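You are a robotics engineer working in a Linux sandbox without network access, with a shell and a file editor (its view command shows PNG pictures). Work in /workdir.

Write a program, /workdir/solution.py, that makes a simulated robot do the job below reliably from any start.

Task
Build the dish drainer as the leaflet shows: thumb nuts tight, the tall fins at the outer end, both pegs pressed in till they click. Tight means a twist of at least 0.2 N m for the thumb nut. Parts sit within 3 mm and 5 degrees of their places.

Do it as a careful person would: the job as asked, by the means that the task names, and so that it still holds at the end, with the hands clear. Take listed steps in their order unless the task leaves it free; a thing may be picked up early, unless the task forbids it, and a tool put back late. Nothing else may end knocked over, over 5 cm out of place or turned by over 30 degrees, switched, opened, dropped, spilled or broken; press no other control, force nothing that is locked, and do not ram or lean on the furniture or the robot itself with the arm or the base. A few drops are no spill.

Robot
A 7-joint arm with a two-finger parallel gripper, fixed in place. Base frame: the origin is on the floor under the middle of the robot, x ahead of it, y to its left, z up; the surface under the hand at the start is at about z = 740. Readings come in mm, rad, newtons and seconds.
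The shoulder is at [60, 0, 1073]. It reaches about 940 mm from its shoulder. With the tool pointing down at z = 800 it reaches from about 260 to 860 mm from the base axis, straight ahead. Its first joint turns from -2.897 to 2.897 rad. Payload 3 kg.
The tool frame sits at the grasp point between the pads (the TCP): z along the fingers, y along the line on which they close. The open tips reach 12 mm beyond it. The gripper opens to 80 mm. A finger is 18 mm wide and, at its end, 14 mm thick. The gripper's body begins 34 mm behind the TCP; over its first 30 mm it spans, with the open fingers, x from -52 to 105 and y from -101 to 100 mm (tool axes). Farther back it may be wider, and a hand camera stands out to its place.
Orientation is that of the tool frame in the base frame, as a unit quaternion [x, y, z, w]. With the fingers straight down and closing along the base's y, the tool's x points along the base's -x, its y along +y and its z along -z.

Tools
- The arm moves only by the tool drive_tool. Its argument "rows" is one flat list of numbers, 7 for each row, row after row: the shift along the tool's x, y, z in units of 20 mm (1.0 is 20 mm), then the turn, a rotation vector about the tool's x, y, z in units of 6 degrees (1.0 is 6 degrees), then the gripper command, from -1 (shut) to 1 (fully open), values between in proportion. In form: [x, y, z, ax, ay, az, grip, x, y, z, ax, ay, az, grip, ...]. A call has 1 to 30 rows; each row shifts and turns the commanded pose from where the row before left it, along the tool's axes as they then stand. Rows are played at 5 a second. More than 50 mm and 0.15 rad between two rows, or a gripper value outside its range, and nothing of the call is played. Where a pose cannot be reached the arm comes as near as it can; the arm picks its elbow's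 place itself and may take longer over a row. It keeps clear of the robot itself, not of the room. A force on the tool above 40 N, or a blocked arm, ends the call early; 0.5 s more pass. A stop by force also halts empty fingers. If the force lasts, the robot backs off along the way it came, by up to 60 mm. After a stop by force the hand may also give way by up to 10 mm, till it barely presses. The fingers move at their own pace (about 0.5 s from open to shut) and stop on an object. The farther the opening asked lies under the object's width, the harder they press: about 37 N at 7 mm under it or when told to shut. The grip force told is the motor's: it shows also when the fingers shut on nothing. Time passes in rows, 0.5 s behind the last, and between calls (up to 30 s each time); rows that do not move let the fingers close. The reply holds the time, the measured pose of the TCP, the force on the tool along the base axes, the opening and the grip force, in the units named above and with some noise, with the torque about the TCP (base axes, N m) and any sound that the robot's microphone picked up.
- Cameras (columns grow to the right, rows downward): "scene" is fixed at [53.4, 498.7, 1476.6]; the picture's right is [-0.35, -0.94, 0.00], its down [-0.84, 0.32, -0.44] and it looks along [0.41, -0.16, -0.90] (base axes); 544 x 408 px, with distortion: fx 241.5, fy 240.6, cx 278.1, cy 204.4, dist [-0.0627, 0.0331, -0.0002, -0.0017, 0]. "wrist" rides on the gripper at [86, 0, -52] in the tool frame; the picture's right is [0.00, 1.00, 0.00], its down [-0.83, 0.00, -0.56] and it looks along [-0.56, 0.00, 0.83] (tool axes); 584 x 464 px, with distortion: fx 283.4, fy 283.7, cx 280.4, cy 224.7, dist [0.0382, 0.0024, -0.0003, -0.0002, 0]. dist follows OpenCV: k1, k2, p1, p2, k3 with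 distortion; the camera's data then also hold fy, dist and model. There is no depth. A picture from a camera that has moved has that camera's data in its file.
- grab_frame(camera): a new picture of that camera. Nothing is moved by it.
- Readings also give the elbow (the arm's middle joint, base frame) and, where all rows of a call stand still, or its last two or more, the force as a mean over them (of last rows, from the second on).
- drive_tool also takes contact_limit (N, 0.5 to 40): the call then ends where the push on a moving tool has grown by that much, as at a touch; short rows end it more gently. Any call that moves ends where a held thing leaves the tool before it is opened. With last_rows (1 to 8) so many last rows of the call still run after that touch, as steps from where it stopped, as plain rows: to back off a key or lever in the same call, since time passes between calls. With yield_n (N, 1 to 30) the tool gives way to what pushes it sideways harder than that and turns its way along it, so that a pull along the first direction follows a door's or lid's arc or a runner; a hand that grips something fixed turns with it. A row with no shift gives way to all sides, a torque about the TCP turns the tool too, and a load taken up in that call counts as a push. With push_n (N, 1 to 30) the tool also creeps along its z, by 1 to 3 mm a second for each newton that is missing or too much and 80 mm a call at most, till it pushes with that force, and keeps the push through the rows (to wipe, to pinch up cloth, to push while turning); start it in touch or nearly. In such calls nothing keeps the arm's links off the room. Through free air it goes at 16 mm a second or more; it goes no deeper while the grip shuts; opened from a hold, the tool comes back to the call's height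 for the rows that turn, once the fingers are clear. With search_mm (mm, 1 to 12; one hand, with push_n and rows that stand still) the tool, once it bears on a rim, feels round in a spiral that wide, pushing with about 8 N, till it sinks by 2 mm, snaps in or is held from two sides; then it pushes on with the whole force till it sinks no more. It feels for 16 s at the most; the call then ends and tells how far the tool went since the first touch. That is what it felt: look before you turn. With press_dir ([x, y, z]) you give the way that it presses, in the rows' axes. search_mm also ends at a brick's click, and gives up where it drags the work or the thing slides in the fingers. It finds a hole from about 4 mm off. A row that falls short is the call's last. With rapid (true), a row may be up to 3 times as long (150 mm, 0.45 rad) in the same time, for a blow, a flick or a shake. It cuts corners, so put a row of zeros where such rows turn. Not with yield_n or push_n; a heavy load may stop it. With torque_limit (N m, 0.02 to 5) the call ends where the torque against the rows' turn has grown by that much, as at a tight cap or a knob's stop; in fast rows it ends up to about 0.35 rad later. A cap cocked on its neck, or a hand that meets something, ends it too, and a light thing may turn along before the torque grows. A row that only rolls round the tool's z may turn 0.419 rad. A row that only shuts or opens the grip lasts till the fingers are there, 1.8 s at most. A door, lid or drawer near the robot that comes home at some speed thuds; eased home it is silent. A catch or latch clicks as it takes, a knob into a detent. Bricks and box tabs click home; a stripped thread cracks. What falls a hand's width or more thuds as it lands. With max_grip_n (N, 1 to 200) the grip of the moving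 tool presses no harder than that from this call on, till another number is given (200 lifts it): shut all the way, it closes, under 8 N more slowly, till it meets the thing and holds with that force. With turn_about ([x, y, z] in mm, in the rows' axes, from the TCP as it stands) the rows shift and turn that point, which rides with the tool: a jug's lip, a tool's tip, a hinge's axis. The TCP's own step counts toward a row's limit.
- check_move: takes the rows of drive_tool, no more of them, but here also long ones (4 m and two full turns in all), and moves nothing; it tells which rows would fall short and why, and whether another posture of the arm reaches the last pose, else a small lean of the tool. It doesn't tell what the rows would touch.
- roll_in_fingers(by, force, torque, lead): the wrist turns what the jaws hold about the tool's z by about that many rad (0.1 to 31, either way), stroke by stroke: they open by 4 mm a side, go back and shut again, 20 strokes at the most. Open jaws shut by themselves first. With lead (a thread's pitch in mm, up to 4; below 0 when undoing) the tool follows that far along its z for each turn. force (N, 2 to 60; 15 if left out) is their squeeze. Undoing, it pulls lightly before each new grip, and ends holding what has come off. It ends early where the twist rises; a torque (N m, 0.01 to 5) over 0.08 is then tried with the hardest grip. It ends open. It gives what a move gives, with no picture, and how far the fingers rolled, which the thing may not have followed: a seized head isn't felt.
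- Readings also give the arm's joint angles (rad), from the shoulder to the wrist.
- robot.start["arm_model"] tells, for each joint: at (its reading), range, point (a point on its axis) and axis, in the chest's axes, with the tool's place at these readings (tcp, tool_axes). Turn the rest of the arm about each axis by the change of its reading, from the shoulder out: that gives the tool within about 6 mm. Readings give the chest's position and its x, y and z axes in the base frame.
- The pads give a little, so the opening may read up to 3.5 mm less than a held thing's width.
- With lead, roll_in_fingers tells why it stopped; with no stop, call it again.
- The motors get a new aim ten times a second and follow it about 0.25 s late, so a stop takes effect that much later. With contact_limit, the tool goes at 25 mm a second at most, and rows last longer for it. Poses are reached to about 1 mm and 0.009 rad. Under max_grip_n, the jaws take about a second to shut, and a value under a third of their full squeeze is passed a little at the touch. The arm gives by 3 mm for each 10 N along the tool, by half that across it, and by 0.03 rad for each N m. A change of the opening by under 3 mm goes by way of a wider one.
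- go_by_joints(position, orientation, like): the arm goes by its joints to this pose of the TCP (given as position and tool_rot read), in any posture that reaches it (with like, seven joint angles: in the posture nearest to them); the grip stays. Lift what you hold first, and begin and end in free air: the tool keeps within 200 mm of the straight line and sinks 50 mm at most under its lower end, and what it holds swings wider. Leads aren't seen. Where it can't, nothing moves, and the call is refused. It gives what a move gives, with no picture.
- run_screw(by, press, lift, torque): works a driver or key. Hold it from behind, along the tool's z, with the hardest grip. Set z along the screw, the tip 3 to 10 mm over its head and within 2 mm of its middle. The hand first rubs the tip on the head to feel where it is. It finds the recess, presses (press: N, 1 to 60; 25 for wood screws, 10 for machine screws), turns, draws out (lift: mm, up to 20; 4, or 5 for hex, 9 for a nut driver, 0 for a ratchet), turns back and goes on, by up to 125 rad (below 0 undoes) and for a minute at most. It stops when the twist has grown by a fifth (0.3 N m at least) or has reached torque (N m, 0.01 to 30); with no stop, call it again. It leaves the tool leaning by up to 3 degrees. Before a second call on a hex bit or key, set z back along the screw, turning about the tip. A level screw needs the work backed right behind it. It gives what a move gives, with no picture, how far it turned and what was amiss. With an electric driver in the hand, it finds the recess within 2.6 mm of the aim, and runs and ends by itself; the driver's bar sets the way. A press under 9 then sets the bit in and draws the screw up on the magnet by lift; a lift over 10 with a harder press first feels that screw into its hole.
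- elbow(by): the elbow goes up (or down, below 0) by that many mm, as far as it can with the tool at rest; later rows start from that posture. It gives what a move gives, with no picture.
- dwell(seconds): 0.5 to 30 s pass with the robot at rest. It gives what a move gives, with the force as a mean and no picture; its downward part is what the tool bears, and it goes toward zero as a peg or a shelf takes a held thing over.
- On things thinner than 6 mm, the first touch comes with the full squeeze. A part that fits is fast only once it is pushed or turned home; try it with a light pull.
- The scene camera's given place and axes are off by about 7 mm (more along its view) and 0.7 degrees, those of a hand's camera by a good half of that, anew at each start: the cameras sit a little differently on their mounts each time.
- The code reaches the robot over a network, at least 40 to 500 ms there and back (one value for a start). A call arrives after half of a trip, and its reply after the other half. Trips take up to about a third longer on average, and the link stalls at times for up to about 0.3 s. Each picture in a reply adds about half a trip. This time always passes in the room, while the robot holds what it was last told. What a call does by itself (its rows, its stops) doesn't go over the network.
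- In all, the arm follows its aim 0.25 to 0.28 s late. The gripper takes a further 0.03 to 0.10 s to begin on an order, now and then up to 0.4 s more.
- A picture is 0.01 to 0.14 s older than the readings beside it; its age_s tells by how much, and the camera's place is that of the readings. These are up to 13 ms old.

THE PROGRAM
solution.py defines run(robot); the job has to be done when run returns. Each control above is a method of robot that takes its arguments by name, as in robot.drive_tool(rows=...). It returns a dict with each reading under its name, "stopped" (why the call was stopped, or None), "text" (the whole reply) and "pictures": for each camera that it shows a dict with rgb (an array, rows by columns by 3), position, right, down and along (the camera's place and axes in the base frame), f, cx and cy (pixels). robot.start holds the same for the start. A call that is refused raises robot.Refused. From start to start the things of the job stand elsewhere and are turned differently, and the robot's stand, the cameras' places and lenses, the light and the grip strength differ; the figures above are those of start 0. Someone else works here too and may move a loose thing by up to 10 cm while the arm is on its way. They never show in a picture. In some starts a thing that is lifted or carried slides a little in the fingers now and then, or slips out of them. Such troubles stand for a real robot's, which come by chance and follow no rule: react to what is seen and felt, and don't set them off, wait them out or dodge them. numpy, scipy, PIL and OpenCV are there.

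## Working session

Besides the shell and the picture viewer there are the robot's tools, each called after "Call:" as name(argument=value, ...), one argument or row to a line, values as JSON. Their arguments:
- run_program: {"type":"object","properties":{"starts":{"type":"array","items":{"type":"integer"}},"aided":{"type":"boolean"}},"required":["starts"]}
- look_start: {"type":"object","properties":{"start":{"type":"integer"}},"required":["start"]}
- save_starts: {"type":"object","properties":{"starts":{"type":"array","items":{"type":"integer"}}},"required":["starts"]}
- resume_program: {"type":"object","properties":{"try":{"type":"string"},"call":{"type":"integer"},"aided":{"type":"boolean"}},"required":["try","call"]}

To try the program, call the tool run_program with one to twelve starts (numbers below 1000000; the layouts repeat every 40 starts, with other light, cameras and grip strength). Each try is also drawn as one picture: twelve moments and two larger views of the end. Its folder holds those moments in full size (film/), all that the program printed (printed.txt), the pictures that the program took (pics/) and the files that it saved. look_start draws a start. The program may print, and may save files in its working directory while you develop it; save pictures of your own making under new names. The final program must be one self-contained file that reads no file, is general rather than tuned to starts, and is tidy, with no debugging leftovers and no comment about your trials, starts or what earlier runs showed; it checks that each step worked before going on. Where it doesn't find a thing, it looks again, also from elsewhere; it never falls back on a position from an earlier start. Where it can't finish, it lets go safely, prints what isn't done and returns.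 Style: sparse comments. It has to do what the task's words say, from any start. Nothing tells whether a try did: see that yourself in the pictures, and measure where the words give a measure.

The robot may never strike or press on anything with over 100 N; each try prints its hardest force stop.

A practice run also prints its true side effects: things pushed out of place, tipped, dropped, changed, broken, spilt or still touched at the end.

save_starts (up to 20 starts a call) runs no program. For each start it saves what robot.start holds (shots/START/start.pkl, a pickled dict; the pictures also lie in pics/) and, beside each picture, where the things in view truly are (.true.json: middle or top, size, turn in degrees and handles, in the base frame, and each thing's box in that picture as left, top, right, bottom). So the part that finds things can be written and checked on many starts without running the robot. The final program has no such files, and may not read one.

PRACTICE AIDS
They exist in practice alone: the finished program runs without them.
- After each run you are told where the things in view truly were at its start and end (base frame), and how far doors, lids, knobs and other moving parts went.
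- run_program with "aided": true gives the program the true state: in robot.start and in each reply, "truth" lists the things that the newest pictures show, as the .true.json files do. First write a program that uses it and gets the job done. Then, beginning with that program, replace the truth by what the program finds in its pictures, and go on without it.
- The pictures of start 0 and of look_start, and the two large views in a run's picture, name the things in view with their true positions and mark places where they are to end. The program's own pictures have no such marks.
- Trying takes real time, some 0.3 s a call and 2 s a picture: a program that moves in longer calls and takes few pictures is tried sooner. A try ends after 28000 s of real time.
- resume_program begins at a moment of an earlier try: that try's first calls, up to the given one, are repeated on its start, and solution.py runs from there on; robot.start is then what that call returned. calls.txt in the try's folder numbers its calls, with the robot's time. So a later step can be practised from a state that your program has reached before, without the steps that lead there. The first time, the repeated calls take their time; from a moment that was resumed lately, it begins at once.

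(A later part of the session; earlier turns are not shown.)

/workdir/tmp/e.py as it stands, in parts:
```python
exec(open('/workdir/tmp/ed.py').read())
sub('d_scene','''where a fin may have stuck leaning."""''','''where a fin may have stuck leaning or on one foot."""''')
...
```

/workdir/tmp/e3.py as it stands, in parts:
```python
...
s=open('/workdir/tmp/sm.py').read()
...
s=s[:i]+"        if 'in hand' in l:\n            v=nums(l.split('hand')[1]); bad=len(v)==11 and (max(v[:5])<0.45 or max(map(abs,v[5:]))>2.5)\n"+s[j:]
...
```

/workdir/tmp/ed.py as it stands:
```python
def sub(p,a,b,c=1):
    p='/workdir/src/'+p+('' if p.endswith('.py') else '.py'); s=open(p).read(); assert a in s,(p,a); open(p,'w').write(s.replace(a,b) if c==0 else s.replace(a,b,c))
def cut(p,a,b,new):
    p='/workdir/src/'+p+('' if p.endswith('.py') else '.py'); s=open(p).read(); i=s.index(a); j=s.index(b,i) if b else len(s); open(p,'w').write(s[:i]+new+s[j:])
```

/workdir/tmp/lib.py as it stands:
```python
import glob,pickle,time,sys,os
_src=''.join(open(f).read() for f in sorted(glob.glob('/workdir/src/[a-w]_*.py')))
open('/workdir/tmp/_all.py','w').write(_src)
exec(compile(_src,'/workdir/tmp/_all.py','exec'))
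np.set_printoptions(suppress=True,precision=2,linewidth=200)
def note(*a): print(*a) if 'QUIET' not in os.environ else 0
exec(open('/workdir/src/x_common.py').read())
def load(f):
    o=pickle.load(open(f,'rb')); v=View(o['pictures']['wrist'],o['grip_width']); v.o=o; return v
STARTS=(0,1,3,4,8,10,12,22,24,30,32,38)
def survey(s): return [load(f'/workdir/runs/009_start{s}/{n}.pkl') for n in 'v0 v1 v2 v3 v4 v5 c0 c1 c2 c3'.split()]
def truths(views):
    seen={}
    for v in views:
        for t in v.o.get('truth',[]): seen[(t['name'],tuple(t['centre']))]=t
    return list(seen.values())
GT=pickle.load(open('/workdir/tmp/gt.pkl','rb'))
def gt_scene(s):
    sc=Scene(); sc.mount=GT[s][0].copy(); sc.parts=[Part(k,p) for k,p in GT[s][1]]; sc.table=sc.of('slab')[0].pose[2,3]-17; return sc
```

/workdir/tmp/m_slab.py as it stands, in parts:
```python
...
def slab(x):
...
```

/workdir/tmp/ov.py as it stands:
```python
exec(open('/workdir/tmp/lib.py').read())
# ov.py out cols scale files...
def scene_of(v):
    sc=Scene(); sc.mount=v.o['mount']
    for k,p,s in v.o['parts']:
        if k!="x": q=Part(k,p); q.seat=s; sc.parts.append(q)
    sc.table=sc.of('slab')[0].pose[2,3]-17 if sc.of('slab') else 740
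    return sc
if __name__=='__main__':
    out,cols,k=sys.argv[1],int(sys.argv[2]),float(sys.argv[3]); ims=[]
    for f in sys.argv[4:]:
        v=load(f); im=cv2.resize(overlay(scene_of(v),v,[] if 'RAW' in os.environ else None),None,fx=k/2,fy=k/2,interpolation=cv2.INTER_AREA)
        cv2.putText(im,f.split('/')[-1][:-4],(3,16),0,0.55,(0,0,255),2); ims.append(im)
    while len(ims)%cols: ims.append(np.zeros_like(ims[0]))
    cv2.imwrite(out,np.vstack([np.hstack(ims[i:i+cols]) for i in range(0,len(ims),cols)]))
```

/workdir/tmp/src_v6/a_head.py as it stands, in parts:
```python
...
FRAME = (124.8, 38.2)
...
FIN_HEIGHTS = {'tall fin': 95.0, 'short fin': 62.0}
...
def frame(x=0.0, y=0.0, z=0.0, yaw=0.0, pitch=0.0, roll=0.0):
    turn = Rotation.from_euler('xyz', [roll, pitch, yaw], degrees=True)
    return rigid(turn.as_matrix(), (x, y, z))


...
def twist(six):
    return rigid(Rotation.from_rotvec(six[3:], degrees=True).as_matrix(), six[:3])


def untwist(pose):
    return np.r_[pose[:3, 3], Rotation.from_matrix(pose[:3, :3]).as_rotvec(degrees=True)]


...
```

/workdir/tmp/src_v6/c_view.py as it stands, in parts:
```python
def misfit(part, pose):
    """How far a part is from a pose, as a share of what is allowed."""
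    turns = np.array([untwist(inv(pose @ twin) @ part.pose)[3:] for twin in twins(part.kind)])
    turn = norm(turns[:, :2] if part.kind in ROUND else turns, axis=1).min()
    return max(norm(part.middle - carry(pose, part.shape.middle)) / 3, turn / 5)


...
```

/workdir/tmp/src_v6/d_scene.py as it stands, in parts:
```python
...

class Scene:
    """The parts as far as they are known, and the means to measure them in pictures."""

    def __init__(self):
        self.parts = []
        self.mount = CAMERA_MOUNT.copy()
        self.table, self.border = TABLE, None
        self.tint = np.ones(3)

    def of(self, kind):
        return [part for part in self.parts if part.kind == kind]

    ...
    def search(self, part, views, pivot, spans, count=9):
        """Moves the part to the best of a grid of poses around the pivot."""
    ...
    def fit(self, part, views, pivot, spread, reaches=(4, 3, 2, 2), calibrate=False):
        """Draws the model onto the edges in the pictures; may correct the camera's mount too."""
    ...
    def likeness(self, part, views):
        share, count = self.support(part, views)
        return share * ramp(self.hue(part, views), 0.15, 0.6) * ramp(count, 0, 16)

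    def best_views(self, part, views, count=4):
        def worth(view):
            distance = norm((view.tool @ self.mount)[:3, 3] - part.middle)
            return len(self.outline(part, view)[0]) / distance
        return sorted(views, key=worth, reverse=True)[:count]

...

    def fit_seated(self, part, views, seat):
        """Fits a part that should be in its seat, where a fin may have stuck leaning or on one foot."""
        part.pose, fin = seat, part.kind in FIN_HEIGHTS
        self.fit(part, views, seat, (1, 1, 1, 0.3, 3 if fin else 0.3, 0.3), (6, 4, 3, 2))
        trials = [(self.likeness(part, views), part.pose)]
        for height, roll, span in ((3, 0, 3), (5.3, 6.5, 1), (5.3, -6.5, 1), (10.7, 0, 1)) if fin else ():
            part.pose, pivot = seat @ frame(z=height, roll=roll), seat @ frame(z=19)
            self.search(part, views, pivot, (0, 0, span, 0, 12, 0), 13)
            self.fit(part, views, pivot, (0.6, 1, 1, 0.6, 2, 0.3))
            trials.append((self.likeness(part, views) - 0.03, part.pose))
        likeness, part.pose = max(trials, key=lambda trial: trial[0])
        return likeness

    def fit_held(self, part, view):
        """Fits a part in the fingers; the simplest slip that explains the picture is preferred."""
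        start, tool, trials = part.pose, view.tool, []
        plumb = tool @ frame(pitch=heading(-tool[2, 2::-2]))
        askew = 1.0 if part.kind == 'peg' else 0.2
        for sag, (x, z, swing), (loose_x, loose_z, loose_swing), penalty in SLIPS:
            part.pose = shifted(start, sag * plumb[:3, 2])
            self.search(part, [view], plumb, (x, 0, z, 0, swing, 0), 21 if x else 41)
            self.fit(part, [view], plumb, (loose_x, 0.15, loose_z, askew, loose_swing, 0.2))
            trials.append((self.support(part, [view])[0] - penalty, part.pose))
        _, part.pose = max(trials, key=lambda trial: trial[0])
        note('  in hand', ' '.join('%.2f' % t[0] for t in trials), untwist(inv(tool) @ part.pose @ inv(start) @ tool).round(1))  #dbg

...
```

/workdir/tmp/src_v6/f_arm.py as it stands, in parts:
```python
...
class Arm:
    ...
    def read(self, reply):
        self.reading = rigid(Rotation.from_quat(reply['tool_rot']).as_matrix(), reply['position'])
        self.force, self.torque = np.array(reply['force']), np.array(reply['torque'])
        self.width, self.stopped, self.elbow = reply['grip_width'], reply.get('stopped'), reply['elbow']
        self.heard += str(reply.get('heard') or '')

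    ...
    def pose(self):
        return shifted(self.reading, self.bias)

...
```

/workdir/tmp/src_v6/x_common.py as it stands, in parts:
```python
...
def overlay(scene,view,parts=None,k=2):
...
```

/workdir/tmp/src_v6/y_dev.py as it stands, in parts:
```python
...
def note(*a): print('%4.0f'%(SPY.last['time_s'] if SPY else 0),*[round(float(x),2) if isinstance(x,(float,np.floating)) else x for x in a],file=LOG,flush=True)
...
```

```bash
cd /workdir && tail -50 runs/032_start169/log.txt | cut -c1-130; D=runs/032_start169; export OMP_NUM_THREADS=1; python3 tmp/ov.py tmp/o.png 3 1.0 $D/p0663.pkl $D/p0669.pkl $D/p0697.pkl $D/p0708.pkl $D/p0752.pkl $(ls $D/p*.pkl | tail -3 | head -1)
```

```text
2767   press 9.1 
2768   press 10.4 
2769   press 12.2 
2770   press 9.3 
2771   HEARD snap
2771   press 9.0 snap
2776   [p2057]
2776   slab [ 0.1 -0.   0. ] 0.76 170
2776   sits peg [ 0.2  0.8  0.2 -0.1  0.1  0. ] 0.88
2776 pick peg [813.3  38.  808.1] w 16.8 at [  0.   0. 112.] tool [14. -0.  0.] cost 0
2778   [p2059]
2778   seen 0.84 [ 0.1  0.3 -0.  -0.   0.   0. ]
2781   [p2061]
2781   seen 0.94 [ 0.  -0.1 -0.   0.  -0.   0. ]
2784   width 16.2 [ 0.8 -0.4  0.7] [-0.3 -1.  -0.  -0.   0.3  0.2] None
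2787   to slab [661. 164. 750.] up [0. 0. 1.] tool [16. -0.  0.]
2790   [p2067]
2790   in hand 0.95 0.89 0.84 0.87 0.77 [ 0.1 -0.   0.3 -0.5 -0.1 -0. ]
2790   slab [ 0.  -0.3 -0. ] 0.94 130
2796   down [0.  0.5 1.8] [-0.4  0.  -1.5] in row 10: the force on the tool
2797   press -0.5 
2798   press 2.5 
2799   press 3.7 
2800   press 5.3 
2801   press 5.6 
2802   press 7.7 
2803   press 8.4 
2804   press 9.7 
2805   press 12.7 
2806   press 10.0 
2807   HEARD snap
2807   press 10.4 snap
2811   [p2086]
2811   slab [-0.1 -0.  -0. ] 0.73 133
2811   sits peg [ 0.3  1.3  0.4 -0.1  0.1  0. ] 0.97
2814   [p2088]
2817   [p2090]
2820   [p2092]
2824   [p2094]
2827   [p2096]
2830   [p2098]
2830   sits short fin [-0.9  0.7  0.3 -0.  -0.2 -0.2] 0.93
2830   sits tall fin [ 0.1  0.5  0.6 -0.2 -0.3 -0. ] 0.94
2830   sits tall fin [-0.4  0.5  0.6 -0.1 -0.1 -0.1] 0.91
2830   sits short fin [-1.3  0.5  0.9 -0.1 -0.  -0.1] 0.91
2830   sits short fin [-1.8  0.5 -0.4 -0.1  0.4 -0.1] 0.86
2830   sits tall fin [-0.3  0.4  0.6 -0.1 -0.  -0.1] 0.91
2830   sits divider [ 1.5 -1.1  0.   0.1  0.2 -0. ] 0.69
2830   sits holder [ 1.  -1.3  0.2  0.2  0.1  0. ] 0.84
2830 END
```

View /workdir/tmp/o.png

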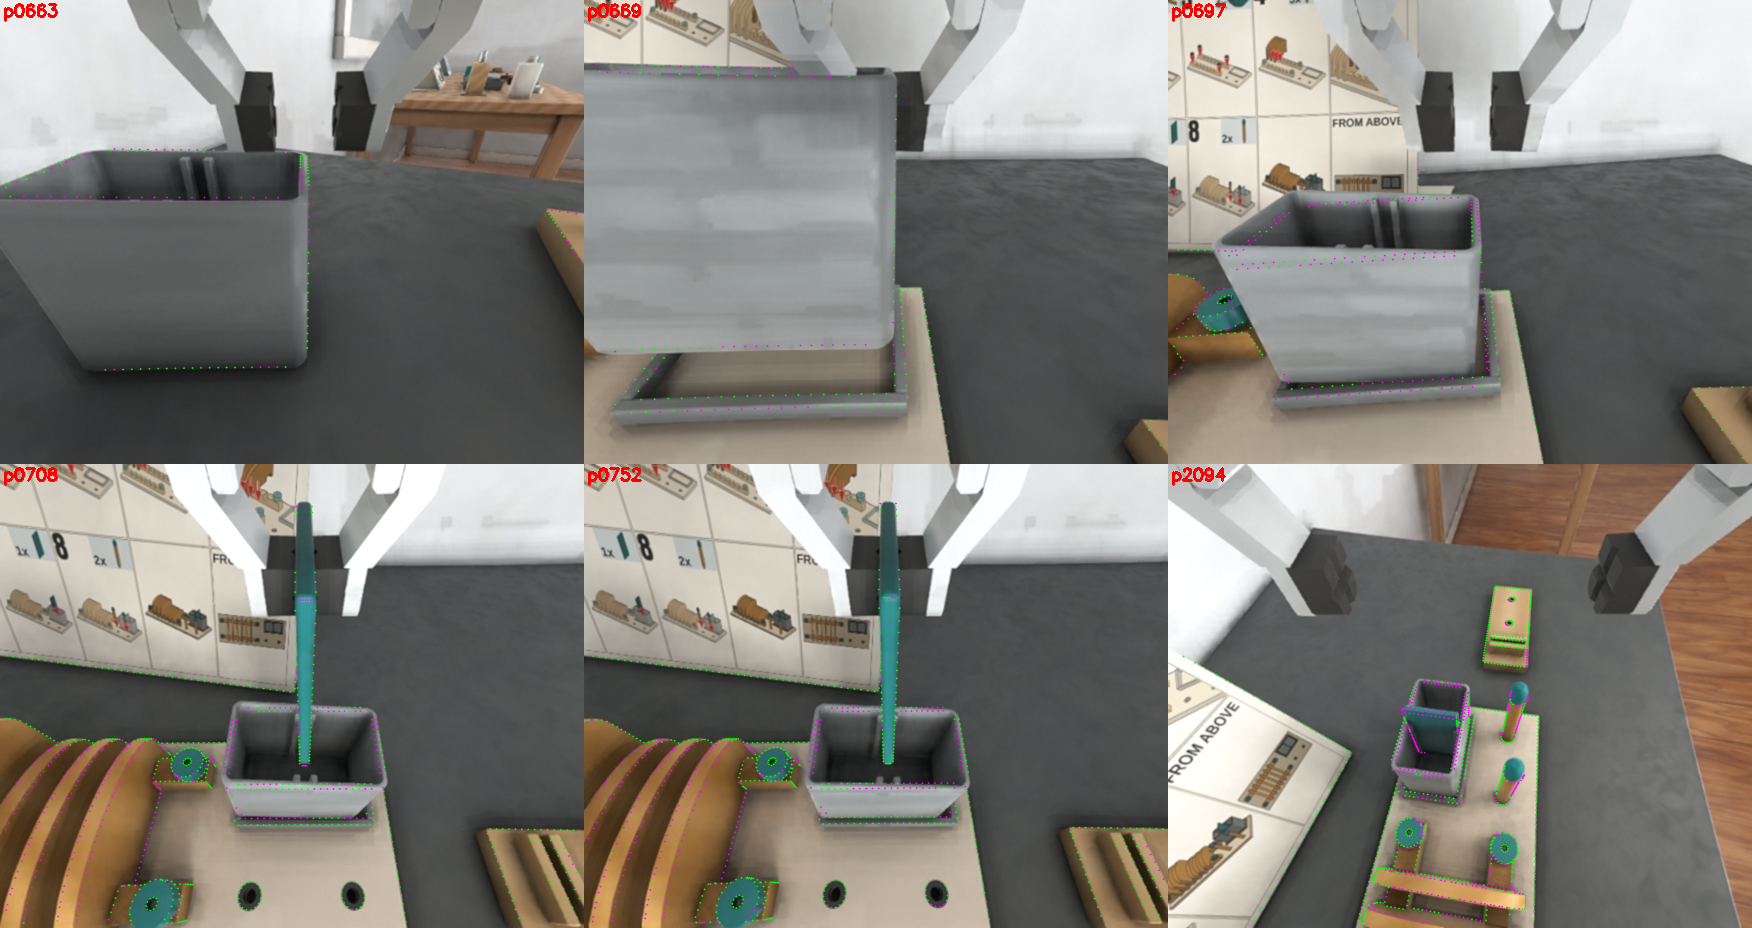

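```bash
cd /workdir && cat tmp/jd.py; cat tmp/ins.py; python3 - <<'E'
import pickle
o=pickle.load(open('runs/032_start169/p0669.pkl','rb'))
for t in o['truth']: 
    if 'cutlery' in t['name'] or 'slab' in t['name']: print(t)
for n in ('0697','0708','2094'):
  o=pickle.load(open('runs/032_start169/p%s.pkl'%n,'rb'))
  for t in o['truth']: 
    if 'cutlery h' in t['name'] or 'slab' in t['name']: print(n,t)
E
```

```text
# jd.py RUN...: true errors of the parts at the end of aided runs
import glob,pickle,sys,numpy as np
N=[27.0*(i-2.5)-72 for i in range(6)]
SEAT={'notched rail':[(-72,y,11) for y in(-45,45)],'thumb nut':[(-72+x,y,30) for x in(-104,104) for y in(-45,45)],'tall plate fin':[(x,0,49) for x in N[:3]],
'short plate fin':[(x,0,32.5) for x in N[3:]],'cutlery holder':[(124.8,38.2,41)],'cutlery divider':[(124.8,38.2,54.5)],'drying peg':[(85,-42,50.2),(160,-42,50.2)]}
for d in sorted(sum([glob.glob('/workdir/runs/%s*'%a) for a in sys.argv[1:]],[])):
    got={}
    for f in sorted(glob.glob(d+'/p*.pkl'))[-8:]:
        o=pickle.load(open(f,'rb')); T=o.get('truth',[]); S=[t for t in T if t['name']=='drainer slab']
        if not S: continue
        s=[p for k,p,_ in o['parts'] if k=='slab'][0]
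        for t in T:
            if t['name'] in SEAT:
                p=(np.array(t['centre'])-[*S[0]['centre'][:2],757])@s[:3,:3]; e=[p-q for q in SEAT[t['name']]]; i=int(np.argmin(np.linalg.norm(e,axis=1)))
                got[t['name'],i]=(e[i],t['tilt'],(t['yaw']-S[0]['yaw']+90)%180-90 if t['name'] not in('thumb nut','drying peg') else 0)
    bad=['%s%d %s t%s y%d'%(k[0].split()[0],k[1],e.round(1),ti,y) for k,(e,ti,y) in sorted(got.items()) if np.linalg.norm(e)>1.9 or ti>2 or abs(y)>2]
    print(d.split('/')[-1],len(got),'; '.join(bad)[:200])
import sys,glob,re,collections
nums=lambda s:[float(x) for x in re.findall(r'-?\d+\.?\d*',s)]
C=collections.defaultdict(collections.Counter); V='-v' in sys.argv
for d in sorted(sum([glob.glob('/workdir/runs/%s*'%a) for a in sys.argv[1:] if a!='-v'],[])):
    try: L=open(d+'/log.txt').read().splitlines()
    except: continue
    kind=None; seq=[]; on=False
    for l in L+['0 pick x']:
        if ' pick ' in l:
            if seq and on:
                C[kind][''.join(s[0] for s in seq)]+=1
                if len(seq)>2 and V: print(d[-11:],kind,' '.join(s[1] for s in seq)[:230])
            kind=l.split('pick ')[1].split(' [')[0]; seq=[]; on=False
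        if ' to slab' in l: on=True
        if 'down [' in l: v=nums(l.split('down')[1]); seq.append(('d','(%.1f %.1f %.1f)'%tuple(v[:3])))
        if ' search' in l: seq.append(('S','S'))
        if 'LOST' in l: seq.append(('L','L'))
for k in C: print(k,dict(C[k]))
{'name': 'drainer slab', 'centre': [573.0, 305.0, 765.0], 'size': [390.0, 160.0, 50.0], 'yaw': -44.0, 'tilt': 0, 'foot_top_z': [740.0, 790.0]}
{'name': 'cutlery holder', 'centre': [687.0, 243.0, 835.0], 'size': [100.0, 58.0, 82.0], 'yaw': 136.0, 'tilt': 0, 'foot_top_z': [794.0, 877.0]}
{'name': 'cutlery divider', 'centre': [771.0, 76.0, 809.0], 'size': [5.0, 50.0, 102.0], 'yaw': -43.0, 'tilt': 0, 'foot_top_z': [758.0, 860.0]}
0697 {'name': 'drainer slab', 'centre': [573.0, 305.0, 765.0], 'size': [390.0, 160.0, 50.0], 'yaw': -44.0, 'tilt': 0, 'foot_top_z': [740.0, 790.0]}
0697 {'name': 'cutlery holder', 'centre': [688.0, 248.0, 803.0], 'size': [100.0, 58.0, 82.0], 'yaw': 136.0, 'tilt': 5, 'foot_top_z': [757.0, 848.0]}
0708 {'name': 'drainer slab', 'centre': [573.0, 305.0, 765.0], 'size': [390.0, 160.0, 50.0], 'yaw': -44.0, 'tilt': 0, 'foot_top_z': [740.0, 790.0]}
0708 {'name': 'cutlery holder', 'centre': [688.0, 248.0, 803.0], 'size': [100.0, 58.0, 82.0], 'yaw': 136.0, 'tilt': 5, 'foot_top_z': [757.0, 848.0]}
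2094 {'name': 'drainer slab', 'centre': [573.0, 305.0, 765.0], 'size': [390.0, 160.0, 50.0], 'yaw': -44.0, 'tilt': 0, 'foot_top_z': [740.0, 790.0]}
2094 {'name': 'cutlery holder', 'centre': [690.0, 245.0, 798.0], 'size': [100.0, 58.0, 82.0], 'yaw': 136.0, 'tilt': 0, 'foot_top_z': [757.0, 839.0]}
```

```bash
cd /workdir && for f in runs/02[7-9]_start*/log.txt runs/032*/log.txt; do awk -v f=$f '/pick /{h=($0~/pick holder/); if(h)pk=$0} h&&/ to /{sl=($0~/to slab/); n=0; s=0} h&&sl&&/ down /{n++; last=$0} h&&sl&&/search/{s++} h&&sl&&/sits holder/{split(pk,a,"] w"); print substr(f,6,12), a[2], "downs",n,"search",s, substr(last,8,28), substr($0,20); h=0}' $f; done | cut -c1-190
```

```text
027_start103  58 at [25.  0. 70.] tool [ 7. -0. -0.] cost 1 downs 1 search 0 down [ 0.9 -0.3 -0. ] [-0.5  [ 1.3  0.5  0.1 -0.1  0.   0.1] 0.73
027_start105  58 at [ 0.  0. 70.] tool [-52.  -0.   0.] cost 0 downs 3 search 1 down [-0.2 -0.4 -0.2] [0.6 1 [ 0.6 -0.5  0.2  0.1  0.   0.6] 0.70
027_start106  58 at [ 0.  0. 70.] tool [-4. -0.  0.] cost 0 downs 2 search 0 down [-0.1 -0.2  0.4] [-0.6  [ 0.9 -0.1  0.2 -0.1 -0.  -0.1] 0.79
027_start107  58 at [ 0.  0. 70.] tool [49. -0.  0.] cost 0 downs 1 search 0 down [-0.   0.1 -0.4] [-0.7  [-0.   0.  -0.2 -0.1  0.2  0.1] 0.74
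027_start108  3 at [48.  0. 74.] tool [20. -0. -0.] cost 2 downs 1 search 0 down [-0.   0.4  0.2] [0.7 0 [ 0.3  1.4 -0.3 -0.1  0.  -0.2] 0.66
027_start111  58 at [ 0.  0. 70.] tool [-24.   0.  -0.] cost 0 downs 1 search 0 down [ 0.8 -0.5 -0.5] [-0.6  [ 0.6  0.3  0.  -0.1 -0.1  0. ] 0.68
027_start112  58 at [ 0.  0. 70.] tool [77. -0. -0.] cost 0 downs 1 search 0 down [ 1.1 -0.7  0.3] [-0.7  [ 0.3  0.5  0.1 -0.  -0.   0. ] 0.71
027_start113  3 at [48.  0. 74.] tool [ 30.   6. -10.] cost 4 downs 3 search 1 down [ 1.8  3.1 -0.1] [ 0.   [-0.4  0.7 -0.  -0.  -0.1 -0.2] 0.91
028_start109  58 at [ 0.  0. 70.] tool [-45.  -0.   0.] cost 0 downs 1 search 0 down [0.4 0.2 0.2] [0.  0.2  [-0.4 -0.4 -0.1  0.  -0.  -0. ] 0.76
028_start114  58 at [ 0.  0. 70.] tool [-51.   0.  -0.] cost 0 downs 1 search 0 down [ 0.3  0.4 -0.1] [ 0.   [-0.1  0.4  2.  -0.1 -0.2  0.1] 0.66
028_start115  58 at [ 0.  0. 70.] tool [-45.  -0.   0.] cost 0 downs 1 search 0 down [ 0.3 -0.1 -0.2] [ 0.8  [-0.4  0.  -0.2  0.1 -0.1 -0.2] 0.92
028_start116  58 at [ 0.  0. 70.] tool [-63.   6.   2.] cost 0 downs 1 search 0 down [-0.3  0.6  0.1] [-1.5  [-0.1  0.4  0.7 -0.  -0.  -0.1] 0.57
028_start118  58 at [ 0.  0. 70.] tool [88. -0.  0.] cost 0 downs 3 search 0 down [0.8 0.4 0.1] [1.3 0.3  [ 0.6 -0.4 -0.   0.   0.1 -0. ] 0.97
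028_start119  58 at [ 0.  0. 70.] tool [-14.   0.  -0.] cost 0 downs 1 search 0 down [ 0.1  0.1 -0.1] [-0.3  [-0.3 -0.2 -0.1  0.1 -0.1  0.1] 0.93
028_start120  58 at [ 0.  0. 70.] tool [-70.   0.  -0.] cost 0 downs 1 search 0 down [ 0.5 -0.  -1. ] [0.4 1 [-0.   0.7 -0.5 -0.2 -0.  -0.1] 0.78
028_start121  58 at [25.  0. 70.] tool [-68.  -0.   0.] cost 1 downs 4 search 0 down [-0.3  0.1 -0.2] [-1.1  [-1.1 -0.5  0.5  0.3 -0.   0.1] 0.78
028_start122  58 at [ 0.  0. 70.] tool [94.  0. -0.] cost 0 downs 1 search 0 down [0.  0.4 0.1] [-0.1 -0. [-0.5 -0.6  0.   0.2  0.  -0.1] 0.97
028_start123  58 at [ 0.  0. 70.] tool [ 22.   5. -11.] cost 1 downs 5 search 0 down [ 0.8  0.6 -0.3] [0.7 0 [ 0.8 -0.1 -0.1  0.   0.1 -0. ] 0.77
029_start124  58 at [ 0.  0. 70.] tool [37. -0. -0.] cost 0 downs 1 search 0 down [-0.3 -0.5 -0. ] [-0.2  [-0.3 -0.7  0.2  0.1 -0.1 -0. ] 0.80
029_start128  3 at [48.  8. 77.] tool [  5.   3. -36.] cost 6 downs 1 search 0 down [ 1.3 -0.2  0.6] [0.6 0 [ 1.1  0.3  0.2 -0.3 -0.1 -0. ] 0.75
029_start129  3 at [48.  0. 74.] tool [-34. -13. -20.] cost 5 downs 5 search 0 down [1.6 1.  0.1] [-0.2 -0. [ 0.9  1.2 -0.2 -0.   0.   0.1] 0.64
029_start131  3 at [-27.  28.  76.] tool [-19.   0.  -0.] cost 2 downs 2 search 0 down [-0.4 -0.   1.5] [0.9 0 [ 1.  -0.3 -0.8 -0.   0.   0.4] 0.82
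029_start132  58 at [ 0.  0. 70.] tool [78.  0.  0.] cost 0 downs 1 search 0 down [-0.1  0.8 -0.1] [ 0.6  [-0.5  0.1 -0.  -0.1  0.   0. ] 0.63
029_start143  3 at [27. 28. 76.] tool [ 5. -0.  0.] cost 2 downs 1 search 0 down [-0.3  0.8 -0.7] [-0.2  [-0.4  0.3 -0.5 -0.1 -0.2  0. ] 0.91
029_start148  3 at [-27.  28.  76.] tool [-65.   0.  -0.] cost 2 downs 1 search 0 down [-0.1  0.6 -0.5] [ 0.   [ 0.1 -0.  -0.3  0.  -0.1  0.1] 0.80
029_start150  3 at [48. -8. 77.] tool [  1.   1. -24.] cost 13 downs 1 search 0 down [ 0.8  0.6 -0.2] [0.8 0 [ 0.8  0.2  0.4  0.   0.  -0. ] 0.71
029_start153  3 at [27. 28. 76.] tool [-57.   0.  -0.] cost 2 downs 3 search 0 down [-0.2 -0.2  0.6] [-1.1  [ 0.9 -0.3 -0.4  0.1  0.1  0. ] 0.77
029_start156  3 at [27. 28. 76.] tool [106.   0.  -0.] cost 2 downs 1 search 0 down [ 0.3 -0.  -0.1] [ 0.2  [ 0.2  0.1 -0.5  0.   0.   0.1] 0.66
029_start157  3 at [27. 28. 76.] tool [ 34. -21. -14.] cost 10 downs 1 search 0 down [-0.2  0.5  2.2] [-0.5  [-0.2 -0.2 -0.3 -0.  -0.  -0. ] 0.67
029_start163  58 at [ 0.  0. 70.] tool [20. -0. -0.] cost 0 downs 1 search 0 down [-0.4  0.3  0.1] [ 1.1  [ 0.  -0.3  0.  -0.  -0.  -0.1] 0.71
032_start164  58 at [ 0.  0. 70.] tool [37. -0. -0.] cost 0 downs 1 search 0 down [ 0.5  0.1 -0. ] [0.3 0 [ 0.6  0.1 -0.1  0.1 -0.1 -0.1] 0.79
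032_start165  58 at [ 0.  0. 70.] tool [-27.   0.  -0.] cost 0 downs 1 search 0 down [ 0.1 -0.2 -0.1] [-0.8  [ 0.1 -0.3  0.5 -0.   0.1  0.1] 0.62
032_start166  58 at [25.  0. 70.] tool [52.  0. -0.] cost 1 downs 1 search 0 down [ 0.5  0.1 -0.7] [ 0.2  [ 0.7  0.4 -0.2 -0.  -0.1  0. ] 0.69
032_start167  58 at [ 0.  0. 70.] tool [173.  -0.  -0.] cost 0 downs 1 search 0 down [0.5 0.2 0.3] [-0.7  0. [ 0.1 -0.6 -0.1  0.   0.1  0.1] 0.80
032_start168  3 at [48.  8. 77.] tool [  5.   3. -36.] cost 6 downs 9 search 1 down [-2.5 -0.8  1.8] [ 3.   [-0.9  0.8  0.6 -0.2 -0.1  0. ] 0.76
032_start169  3 at [48.  0. 74.] tool [-31. -12. -21.] cost 5 downs 9 search 1 down [2.3 4.9 2.1] [ 0.3 -0. [ 0.7  0.7  0.8 -0.1 -0.  -0. ] 0.46
032_start170  58 at [ 0.  0. 70.] tool [-56.   0.   0.] cost 0 downs 1 search 0 down [ 0.3 -0.2  0.2] [-0.4  [ 0.   0.1  0.1  0.1 -0.2  0.1] 0.74
032_start171  58 at [ 0.  0. 70.] tool [52. -0.  0.] cost 0 downs 1 search 0 down [0.2 0.  1.9] [-1.6  0. [ 0.8 -0.4  0.5  0.1 -0.2  0.1] 0.76
032_start172  58 at [ 0.  0. 70.] tool [79. -0. -0.] cost 0 downs 1 search 0 down [0.2 0.4 0.1] [-1.6 -0. [-0.8  0.5  0.4 -0.1 -0.2 -0.1] 0.63
032_start173  58 at [ 0.  0. 70.] tool [42. -0. -0.] cost 0 downs 1 search 0 down [-0.  -0.2 -0.6] [-0.1  [-0.  -0.3  0.3  0.1 -0.2  0.2] 0.73
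032_start174  58 at [ 0.  0. 70.] tool [-7.  0. -0.] cost 0 downs 1 search 0 down [ 0.1  0.5 -0.9] [-0.2  [ 0.1  0.4  0.1 -0.  -0.2  0.1] 0.70
032_start179  58 at [25.  0. 70.] tool [141. -23. -28.] cost 5 downs 1 search 0 down [-0.3 -0.1 -0.9] [-0.6  [-0.4 -0.2 -0.2 -0.  -0.  -0. ] 0.68
```

```bash
cd /workdir && sed -n 18,60p runs/032_start171/log.txt | cut -c1-330; sed -n 44,52p runs/032_start171/calls.txt | cut -c1-250
```

```text
  36   slot peg [ 512.5 -217.   808.6] [-0. -0. 10.] 0.68
  36   slot peg [ 509.  -160.4  808.5] [-0. -0. 10.] 0.11
  36   found holder [ 784.6 -199.5  781.4] 0.79
  36   found rail [413.    4.7 751.5] 0.91
  36   found rail [450.  352.3 751.7] 0.90
  36   found nut [ 429.3 -249.7  748.3] 0.88
  36   found nut [346.6 395.1 748.4] 0.89
  36   found nut [ 399.7 -310.1  748.3] 0.85
  36   found nut [359.1 495.1 748.4] 0.90
  36 pick rail [450.  352.3 751.7] w 20 at [ 0.  0. 15.] tool [38. -0.  0.] cost 0
  69   [p0023]
  69   seen 0.99 [-0.2  0.4  0.  -0.  -0.  -0. ]
  74   [p0025]
  74   seen 0.90 [-0.1  0.2  0.  -0.   0.   0. ]
  78   width 20.1 [ 0.4 -0.1  0. ] [ 0.1  0.1  0.1 -0.  -0.  -0. ] None
  80   to slab [565. 213. 757.] up [0. 0. 1.] tool [63.  0. -0.]
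  83   [p0031]
  83   in hand 0.60 0.55 0.50 0.52 0.36 [ 0.   0.2 -0.2  0.   0.   0.4]
  83   slab [-0.2 -0.2 -0.1] 0.99 82
  88   down [ 0.1 -0.3 32.2] [-1.1 -0.6  1.2] in row 5: the force on the tool 
  90   down [-0.2 -0.3 32.2] [-1.7 -0.3  0.6] in row 3: the force on the tool 
  94   down [-0.5 -0.4 20.4] [ 0.1 -3.  -0.1] in row 11: the force on the tool
  99   push
  99   down [-0.5 -0.6  1. ] [-0.5  0.1  9.2] 
 104   [p0044]
 104   slab [ 0.  -0.1 -0. ] 0.99 87
 104   sits rail [-0.1 -0.5 -0.2  0.   0.1  0.3] 0.96
 104 pick rail [413.    4.7 751.5] w 20 at [ 0.  0. 15.] tool [67.  0.  0.] cost 0
 107   [p0046]
 107   seen 0.98 [-0.6 -0.1  0.1  0.  -0.  -0.1]
 111   [p0048]
 111   seen 0.90 [-0.1  0.3  0.1 -0.  -0.   0. ]
 115   WARN STOP drive_tool {'max_grip_n': 200} stopped in row 1: the force on the tool passed its limit at 40 N (the readings are from after the stop); the commanded pose is now the measured one [-0.8, -0.1, 2.0]
 115   width 19.7 [-0.8 -0.1  2. ] [-0.4  0.2 -1.8 -0.2  0.  -0.2] stopped in row 1: the force on the tool passed its limit at 40 N (the readings are from after the stop); the commanded pose is now the measured one
 118   to slab [655. 206. 757.] up [0. 0. 1.] tool [66. -0.  0.]
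 122   [p0054]
 122   in hand 0.60 0.56 0.51 0.52 0.33 [ 0.1  0.3 -0.3  0.  -0.   0.4]
 122   slab [-0.1  0.1  0.1] 0.99 74
 128   down [ 0.4 -0.5 19.5] [ 1.6 -1.7  0.5] in row 11: the force on the tool
 130   down [ 0.  -0.4 12.6] [ 1.1 -1.1 -0.6] in row 6: the force on the tool 
 134   push
 134   down [ 0.3 -0.4  0.5] [ 0.8 -1.5  7.5] 
 139   [p0064]
44 103.7 s grab_frame
45 106.8 s drive_tool
46 106.8 s grab_frame
47 111.4 s drive_tool
48 111.5 s grab_frame
49 114.3 s drive_tool
50 115.2 s drive_tool
51 116.7 s drive_tool
52 117.7 s drive_tool
```

```bash
cd /workdir && python3 - <<'E'
exec(open('/workdir/tmp/ed.py').read())
cut('d_scene','    def fit_seated(','    def fit_held','''    def fit_seated(self, part, views, seat):
        """Fits a part that should be in its seat, or has got caught on the way there."""
        part.pose, fin = seat, part.kind in FIN_HEIGHTS
        self.fit(part, views, seat, (1, 1, 1, 0.3, 3 if fin else 0.3, 0.3), (6, 4, 3, 2))
        trials = [(self.likeness(part, views), part.pose)]
        for height, roll, pitch in CAUGHT.get(part.kind, ()):
            part.pose, pivot = seat @ frame(z=height, roll=roll, pitch=pitch), seat @ frame(z=19)
            if fin:
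                self.search(part, views, pivot, (0, 0, 3 if height < 4 else 1, 0, 12, 0), 13)
            self.fit(part, views, pivot, (0.6, 1, 1, 0.6, 2, 0.3) if fin else (3, 3, 0.5, 1, 1, 2))
            trials.append((self.likeness(part, views) - (0.03 if fin else 0.08), part.pose))
        note('  caught', ' '.join('%.2f' % t[0] for t in trials)) if part.kind == 'holder' else 0  #dbg
        likeness, part.pose = max(trials, key=lambda trial: trial[0])
        return likeness

''')
sub('d_scene','''

class Scene:''','''# Height, roll and pitch of the ways in which a part gets caught above its seat.
CAUGHT = {'holder': [(4.5, 8.8, 0), (4.5, -8.8, 0), (4.5, 0, 5.2), (4.5, 0, -5.2), (9, 0, 0)],
          **dict.fromkeys(FIN_HEIGHTS, [(3, 0, 0), (5.3, 6.5, 0), (5.3, -6.5, 0), (10.7, 0, 0)])}


class Scene:''')
E
sed -n 1,14p src/d_scene.py
cat > tmp/hs.py <<'E'
exec(open('/workdir/tmp/ov.py').read().split("if __name__")[0])
def test(files):
    vs=[load(f) for f in files]; sc=scene_of(vs[0]); sc.tint=vs[0].o['tint']
    h=sc.of('holder')[0]; slab=sc.of('slab')[0]
    if vs[0].o['held'] is not None:
        for v in vs: v.carried[sc.parts[v.o['held']]]=v.o['parts'][v.o['held']][1]
    seat=slab.pose@frame(*FRAME)
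    l=sc.fit_seated(h,sc.best_views(h,vs,3),seat); print('    ',files[0][5:],untwist(inv(seat)@h.pose).round(1),'%.2f'%l,'%.2f'%misfit(h,seat))
D='runs/032_start169/p%s.pkl'
for n in (['0697'],['0708'],['0752'],['0700','0702','0708']): test([D%x for x in n])
for d in sorted(glob.glob('runs/032*')+glob.glob('runs/029*')):
    fs=sorted(glob.glob(d+'/p*.pkl'))[-6:]
    try: test(fs)
    except Exception as e: print(d,e)
E
OMP_NUM_THREADS=1 python3 tmp/hs.py
```

```text
ON_TABLE = np.array([10.0, 10.0, 0.2, 0.05, 0.05, 8.0])
# Ways to slip in the fingers: the sag, the spans to search, the play of the fit, and a penalty.
SLIPS = ((0, (0, 0, 0), (0.4, 0.4, 0.6), 0.0), (0, (0, 0, 0), (2, 2, 3), 0.05),
         (7, (0, 7, 0), (0.4, 2, 0.6), 0.1), (0, (0, 0, 30), (0.4, 0.4, 3), 0.08),
         (0, (10, 12, 14), (2, 2, 3), 0.17))
# Height, roll and pitch of the ways in which a part gets caught above its seat.
CAUGHT = {'holder': [(4.5, 8.8, 0), (4.5, -8.8, 0), (4.5, 0, 5.2), (4.5, 0, -5.2), (9, 0, 0)],
          **dict.fromkeys(FIN_HEIGHTS, [(3, 0, 0), (5.3, 6.5, 0), (5.3, -6.5, 0), (10.7, 0, 0)])}


class Scene:
    """The parts as far as they are known, and the means to measure them in pictures."""

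    def __init__(self):
  caught 0.46 0.33 0.29 0.36 0.24 0.29
     032_start169/p0697.pkl [ 0.7  0.2  1.3  0.   0.  -0. ] 0.46 0.49
  caught 0.70 0.37 0.33 0.46 0.36 0.45
     032_start169/p0708.pkl [-0.4 -0.5  2.   0.1 -0.  -0.1] 0.70 0.71
  caught 0.48 0.35 0.22 0.28 0.40 0.39
     032_start169/p0752.pkl [-0.8 -0.3  2.3  0.  -0.1  0.1] 0.48 0.83
  caught 0.57 0.27 0.25 0.42 0.32 0.33
     032_start169/p0700.pkl [ 0.1 -0.4  1.3  0.  -0.  -0.2] 0.57 0.47
  caught 0.85 0.30 0.24 0.45 0.44 0.34
     029_start124/p0938.pkl [-0.2 -0.3  0.2  0.4 -0.   0.1] 0.85 0.23
  caught 0.81 0.54 0.24 0.39 0.59 0.35
     029_start128/p0872.pkl [-0.1 -2.4  0.3  0.4 -0.1  0.1] 0.81 0.91
  caught 0.82 0.37 0.26 0.57 0.62 0.45
     029_start129/p0746.pkl [-0.1 -0.8 -0.1  0.3 -0.   0. ] 0.82 0.34
  caught 0.87 0.26 0.24 0.59 0.53 0.56
     029_start131/p0751.pkl [ 0.4 -0.8  0.3  0.3  0.  -0.1] 0.87 0.39
  caught 0.78 0.37 0.27 0.53 0.58 0.45
     029_start132/p0817.pkl [-0.2  0.3  0.2  0.2  0.   0.1] 0.78 0.10
  caught 0.83 0.46 0.31 0.64 0.54 0.52
     029_start143/p0786.pkl [ 0.4 -0.5 -0.2  0.3  0.  -0. ] 0.83 0.29
  caught 0.85 0.30 0.28 0.65 0.59 0.53
     029_start148/p0741.pkl [ 0.2 -0.1  0.2  0.3  0.   0.1] 0.85 0.14
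  caught 0.73 0.37 0.33 0.46 0.45 0.40
     029_start150/p0846.pkl [-0.4  1.1  0.2  0.   0.1 -0. ] 0.73 0.40
  caught 0.84 0.28 0.24 0.57 0.64 0.53
     029_start153/p0841.pkl [ 0.2 -0.3 -0.4  0.2  0.   0. ] 0.84 0.21
  caught 0.92 0.35 0.35 0.70 0.62 0.56
     029_start156/p0726.pkl [ 0.2 -0.4  0.4  0.4  0.1  0. ] 0.92 0.28
  caught 0.95 0.46 0.32 0.62 0.72 0.52
     029_start157/p0748.pkl [-0.7 -0.8  0.2  0.4  0.1  0.1] 0.95 0.41
  caught 0.90 0.36 0.20 0.58 0.43 0.43
     029_start163/p0794.pkl [ 0.9 -1.2 -0.   0.4  0.1 -0. ] 0.90 0.59
  caught 0.85 0.38 0.23 0.62 0.54 0.42
     032_start164/p0764.pkl [ 0.8 -0.9  0.4  0.3  0.1  0. ] 0.85 0.49
  caught 0.86 0.41 0.31 0.62 0.70 0.52
     032_start165/p0763.pkl [ 0.8 -0.5  0.3  0.3 -0.   0. ] 0.86 0.35
  caught 0.82 0.36 0.16 0.37 0.41 0.55
     032_start166/p0803.pkl [-0.4 -1.4 -0.1  0.4 -0.   0.1] 0.82 0.58
  caught 0.91 0.34 0.22 0.63 0.64 0.61
     032_start167/p0794.pkl [ 0.1  0.4  0.  -0.2 -0.  -0. ] 0.91 0.16
  caught 0.72 0.35 0.31 0.52 0.56 0.44
     032_start168/p0862.pkl [-0.3 -0.3 -0.1  0.2 -0.   0.3] 0.72 0.19
  caught 0.82 0.34 0.28 0.62 0.56 0.52
     032_start169/p2088.pkl [ 1.2 -0.9  0.4  0.2  0.1  0. ] 0.82 0.57
  caught 0.92 0.39 0.40 0.46 0.64 0.52
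     032_start170/p0745.pkl [-0.3 -0.6 -0.1  0.3  0.1 -0.1] 0.92 0.30
  caught 0.83 0.30 0.25 0.64 0.65 0.45
     032_start171/p0941.pkl [ 0.5 -0.2 -0.   0.2 -0.   0.2] 0.83 0.21
  caught 0.86 0.39 0.32 0.58 0.64 0.47
     032_start172/p0825.pkl [-0.7 -0.9  0.6  0.3  0.2  0. ] 0.86 0.47
  caught 0.80 0.28 0.39 0.53 0.58 0.46
     032_start173/p0768.pkl [ 0.3 -0.4  0.2  0.2 -0.1  0. ] 0.80 0.20
  caught 0.74 0.41 0.28 0.60 0.55 0.55
     032_start174/p0747.pkl [ 0.3 -0.3 -0.3  0.3 -0.1  0.1] 0.74 0.20
  caught 0.80 0.39 0.30 0.31 0.54 0.37
     032_start179/p0844.pkl [-0.4 -1.2 -0.6  0.2 -0.1  0. ] 0.80 0.51
```

```bash
cd /workdir && cat > tmp/hs2.py <<'E'
exec(open('/workdir/tmp/ov.py').read().split("if __name__")[0])
D='runs/032_start169/p%s.pkl'
vs=[load(D%x) for x in ('0697','0708')]; sc=scene_of(vs[0]); sc.tint=vs[0].o['tint']
h=sc.of('holder')[0]; slab=sc.of('slab')[0]; seat=slab.pose@frame(*FRAME)
vs[1].carried[sc.parts[vs[1].o['held']]]=vs[1].o['parts'][vs[1].o['held']][1]
rng=np.random.default_rng(0); R=[]
for i in range(150):
    h.pose=seat@twist(np.r_[rng.normal(0,2,2),4.5,rng.normal(0,4,2),rng.normal(0,1.5)])
    sc.fit(h,vs,seat,(3,3,3,3,3,3),(6,4,3,2,2)); R.append((sc.likeness(h,vs),untwist(inv(seat)@h.pose).round(1),h.pose))
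R.sort(key=lambda r:-r[0])
for r in R[:8]: print('%.2f'%r[0],r[1])
h.pose=R[0][2]
cv2.imwrite('tmp/o.png',np.hstack([overlay(sc,v,[h,slab]) for v in vs]))
E
OMP_NUM_THREADS=1 python3 tmp/hs2.py
```

```text
0.69 [-6.4  2.5  3.9 -0.8  5.2 -0.5]
0.67 [-6.4 -2.6  5.6 -1.9  5.2 -0.7]
0.67 [-6.2  2.5  4.1 -0.7  5.  -0.7]
0.67 [-6.4  1.3  5.7  1.3  5.2 -0.7]
0.67 [-6.5 -2.7  5.7 -1.9  5.3 -0.5]
0.67 [-6.2  2.5  4.1 -0.7  5.  -0.7]
0.67 [-5.9  2.3  4.3 -0.6  4.8 -1. ]
0.66 [-6.6  1.6  5.5  1.3  5.3 -0.3]
```

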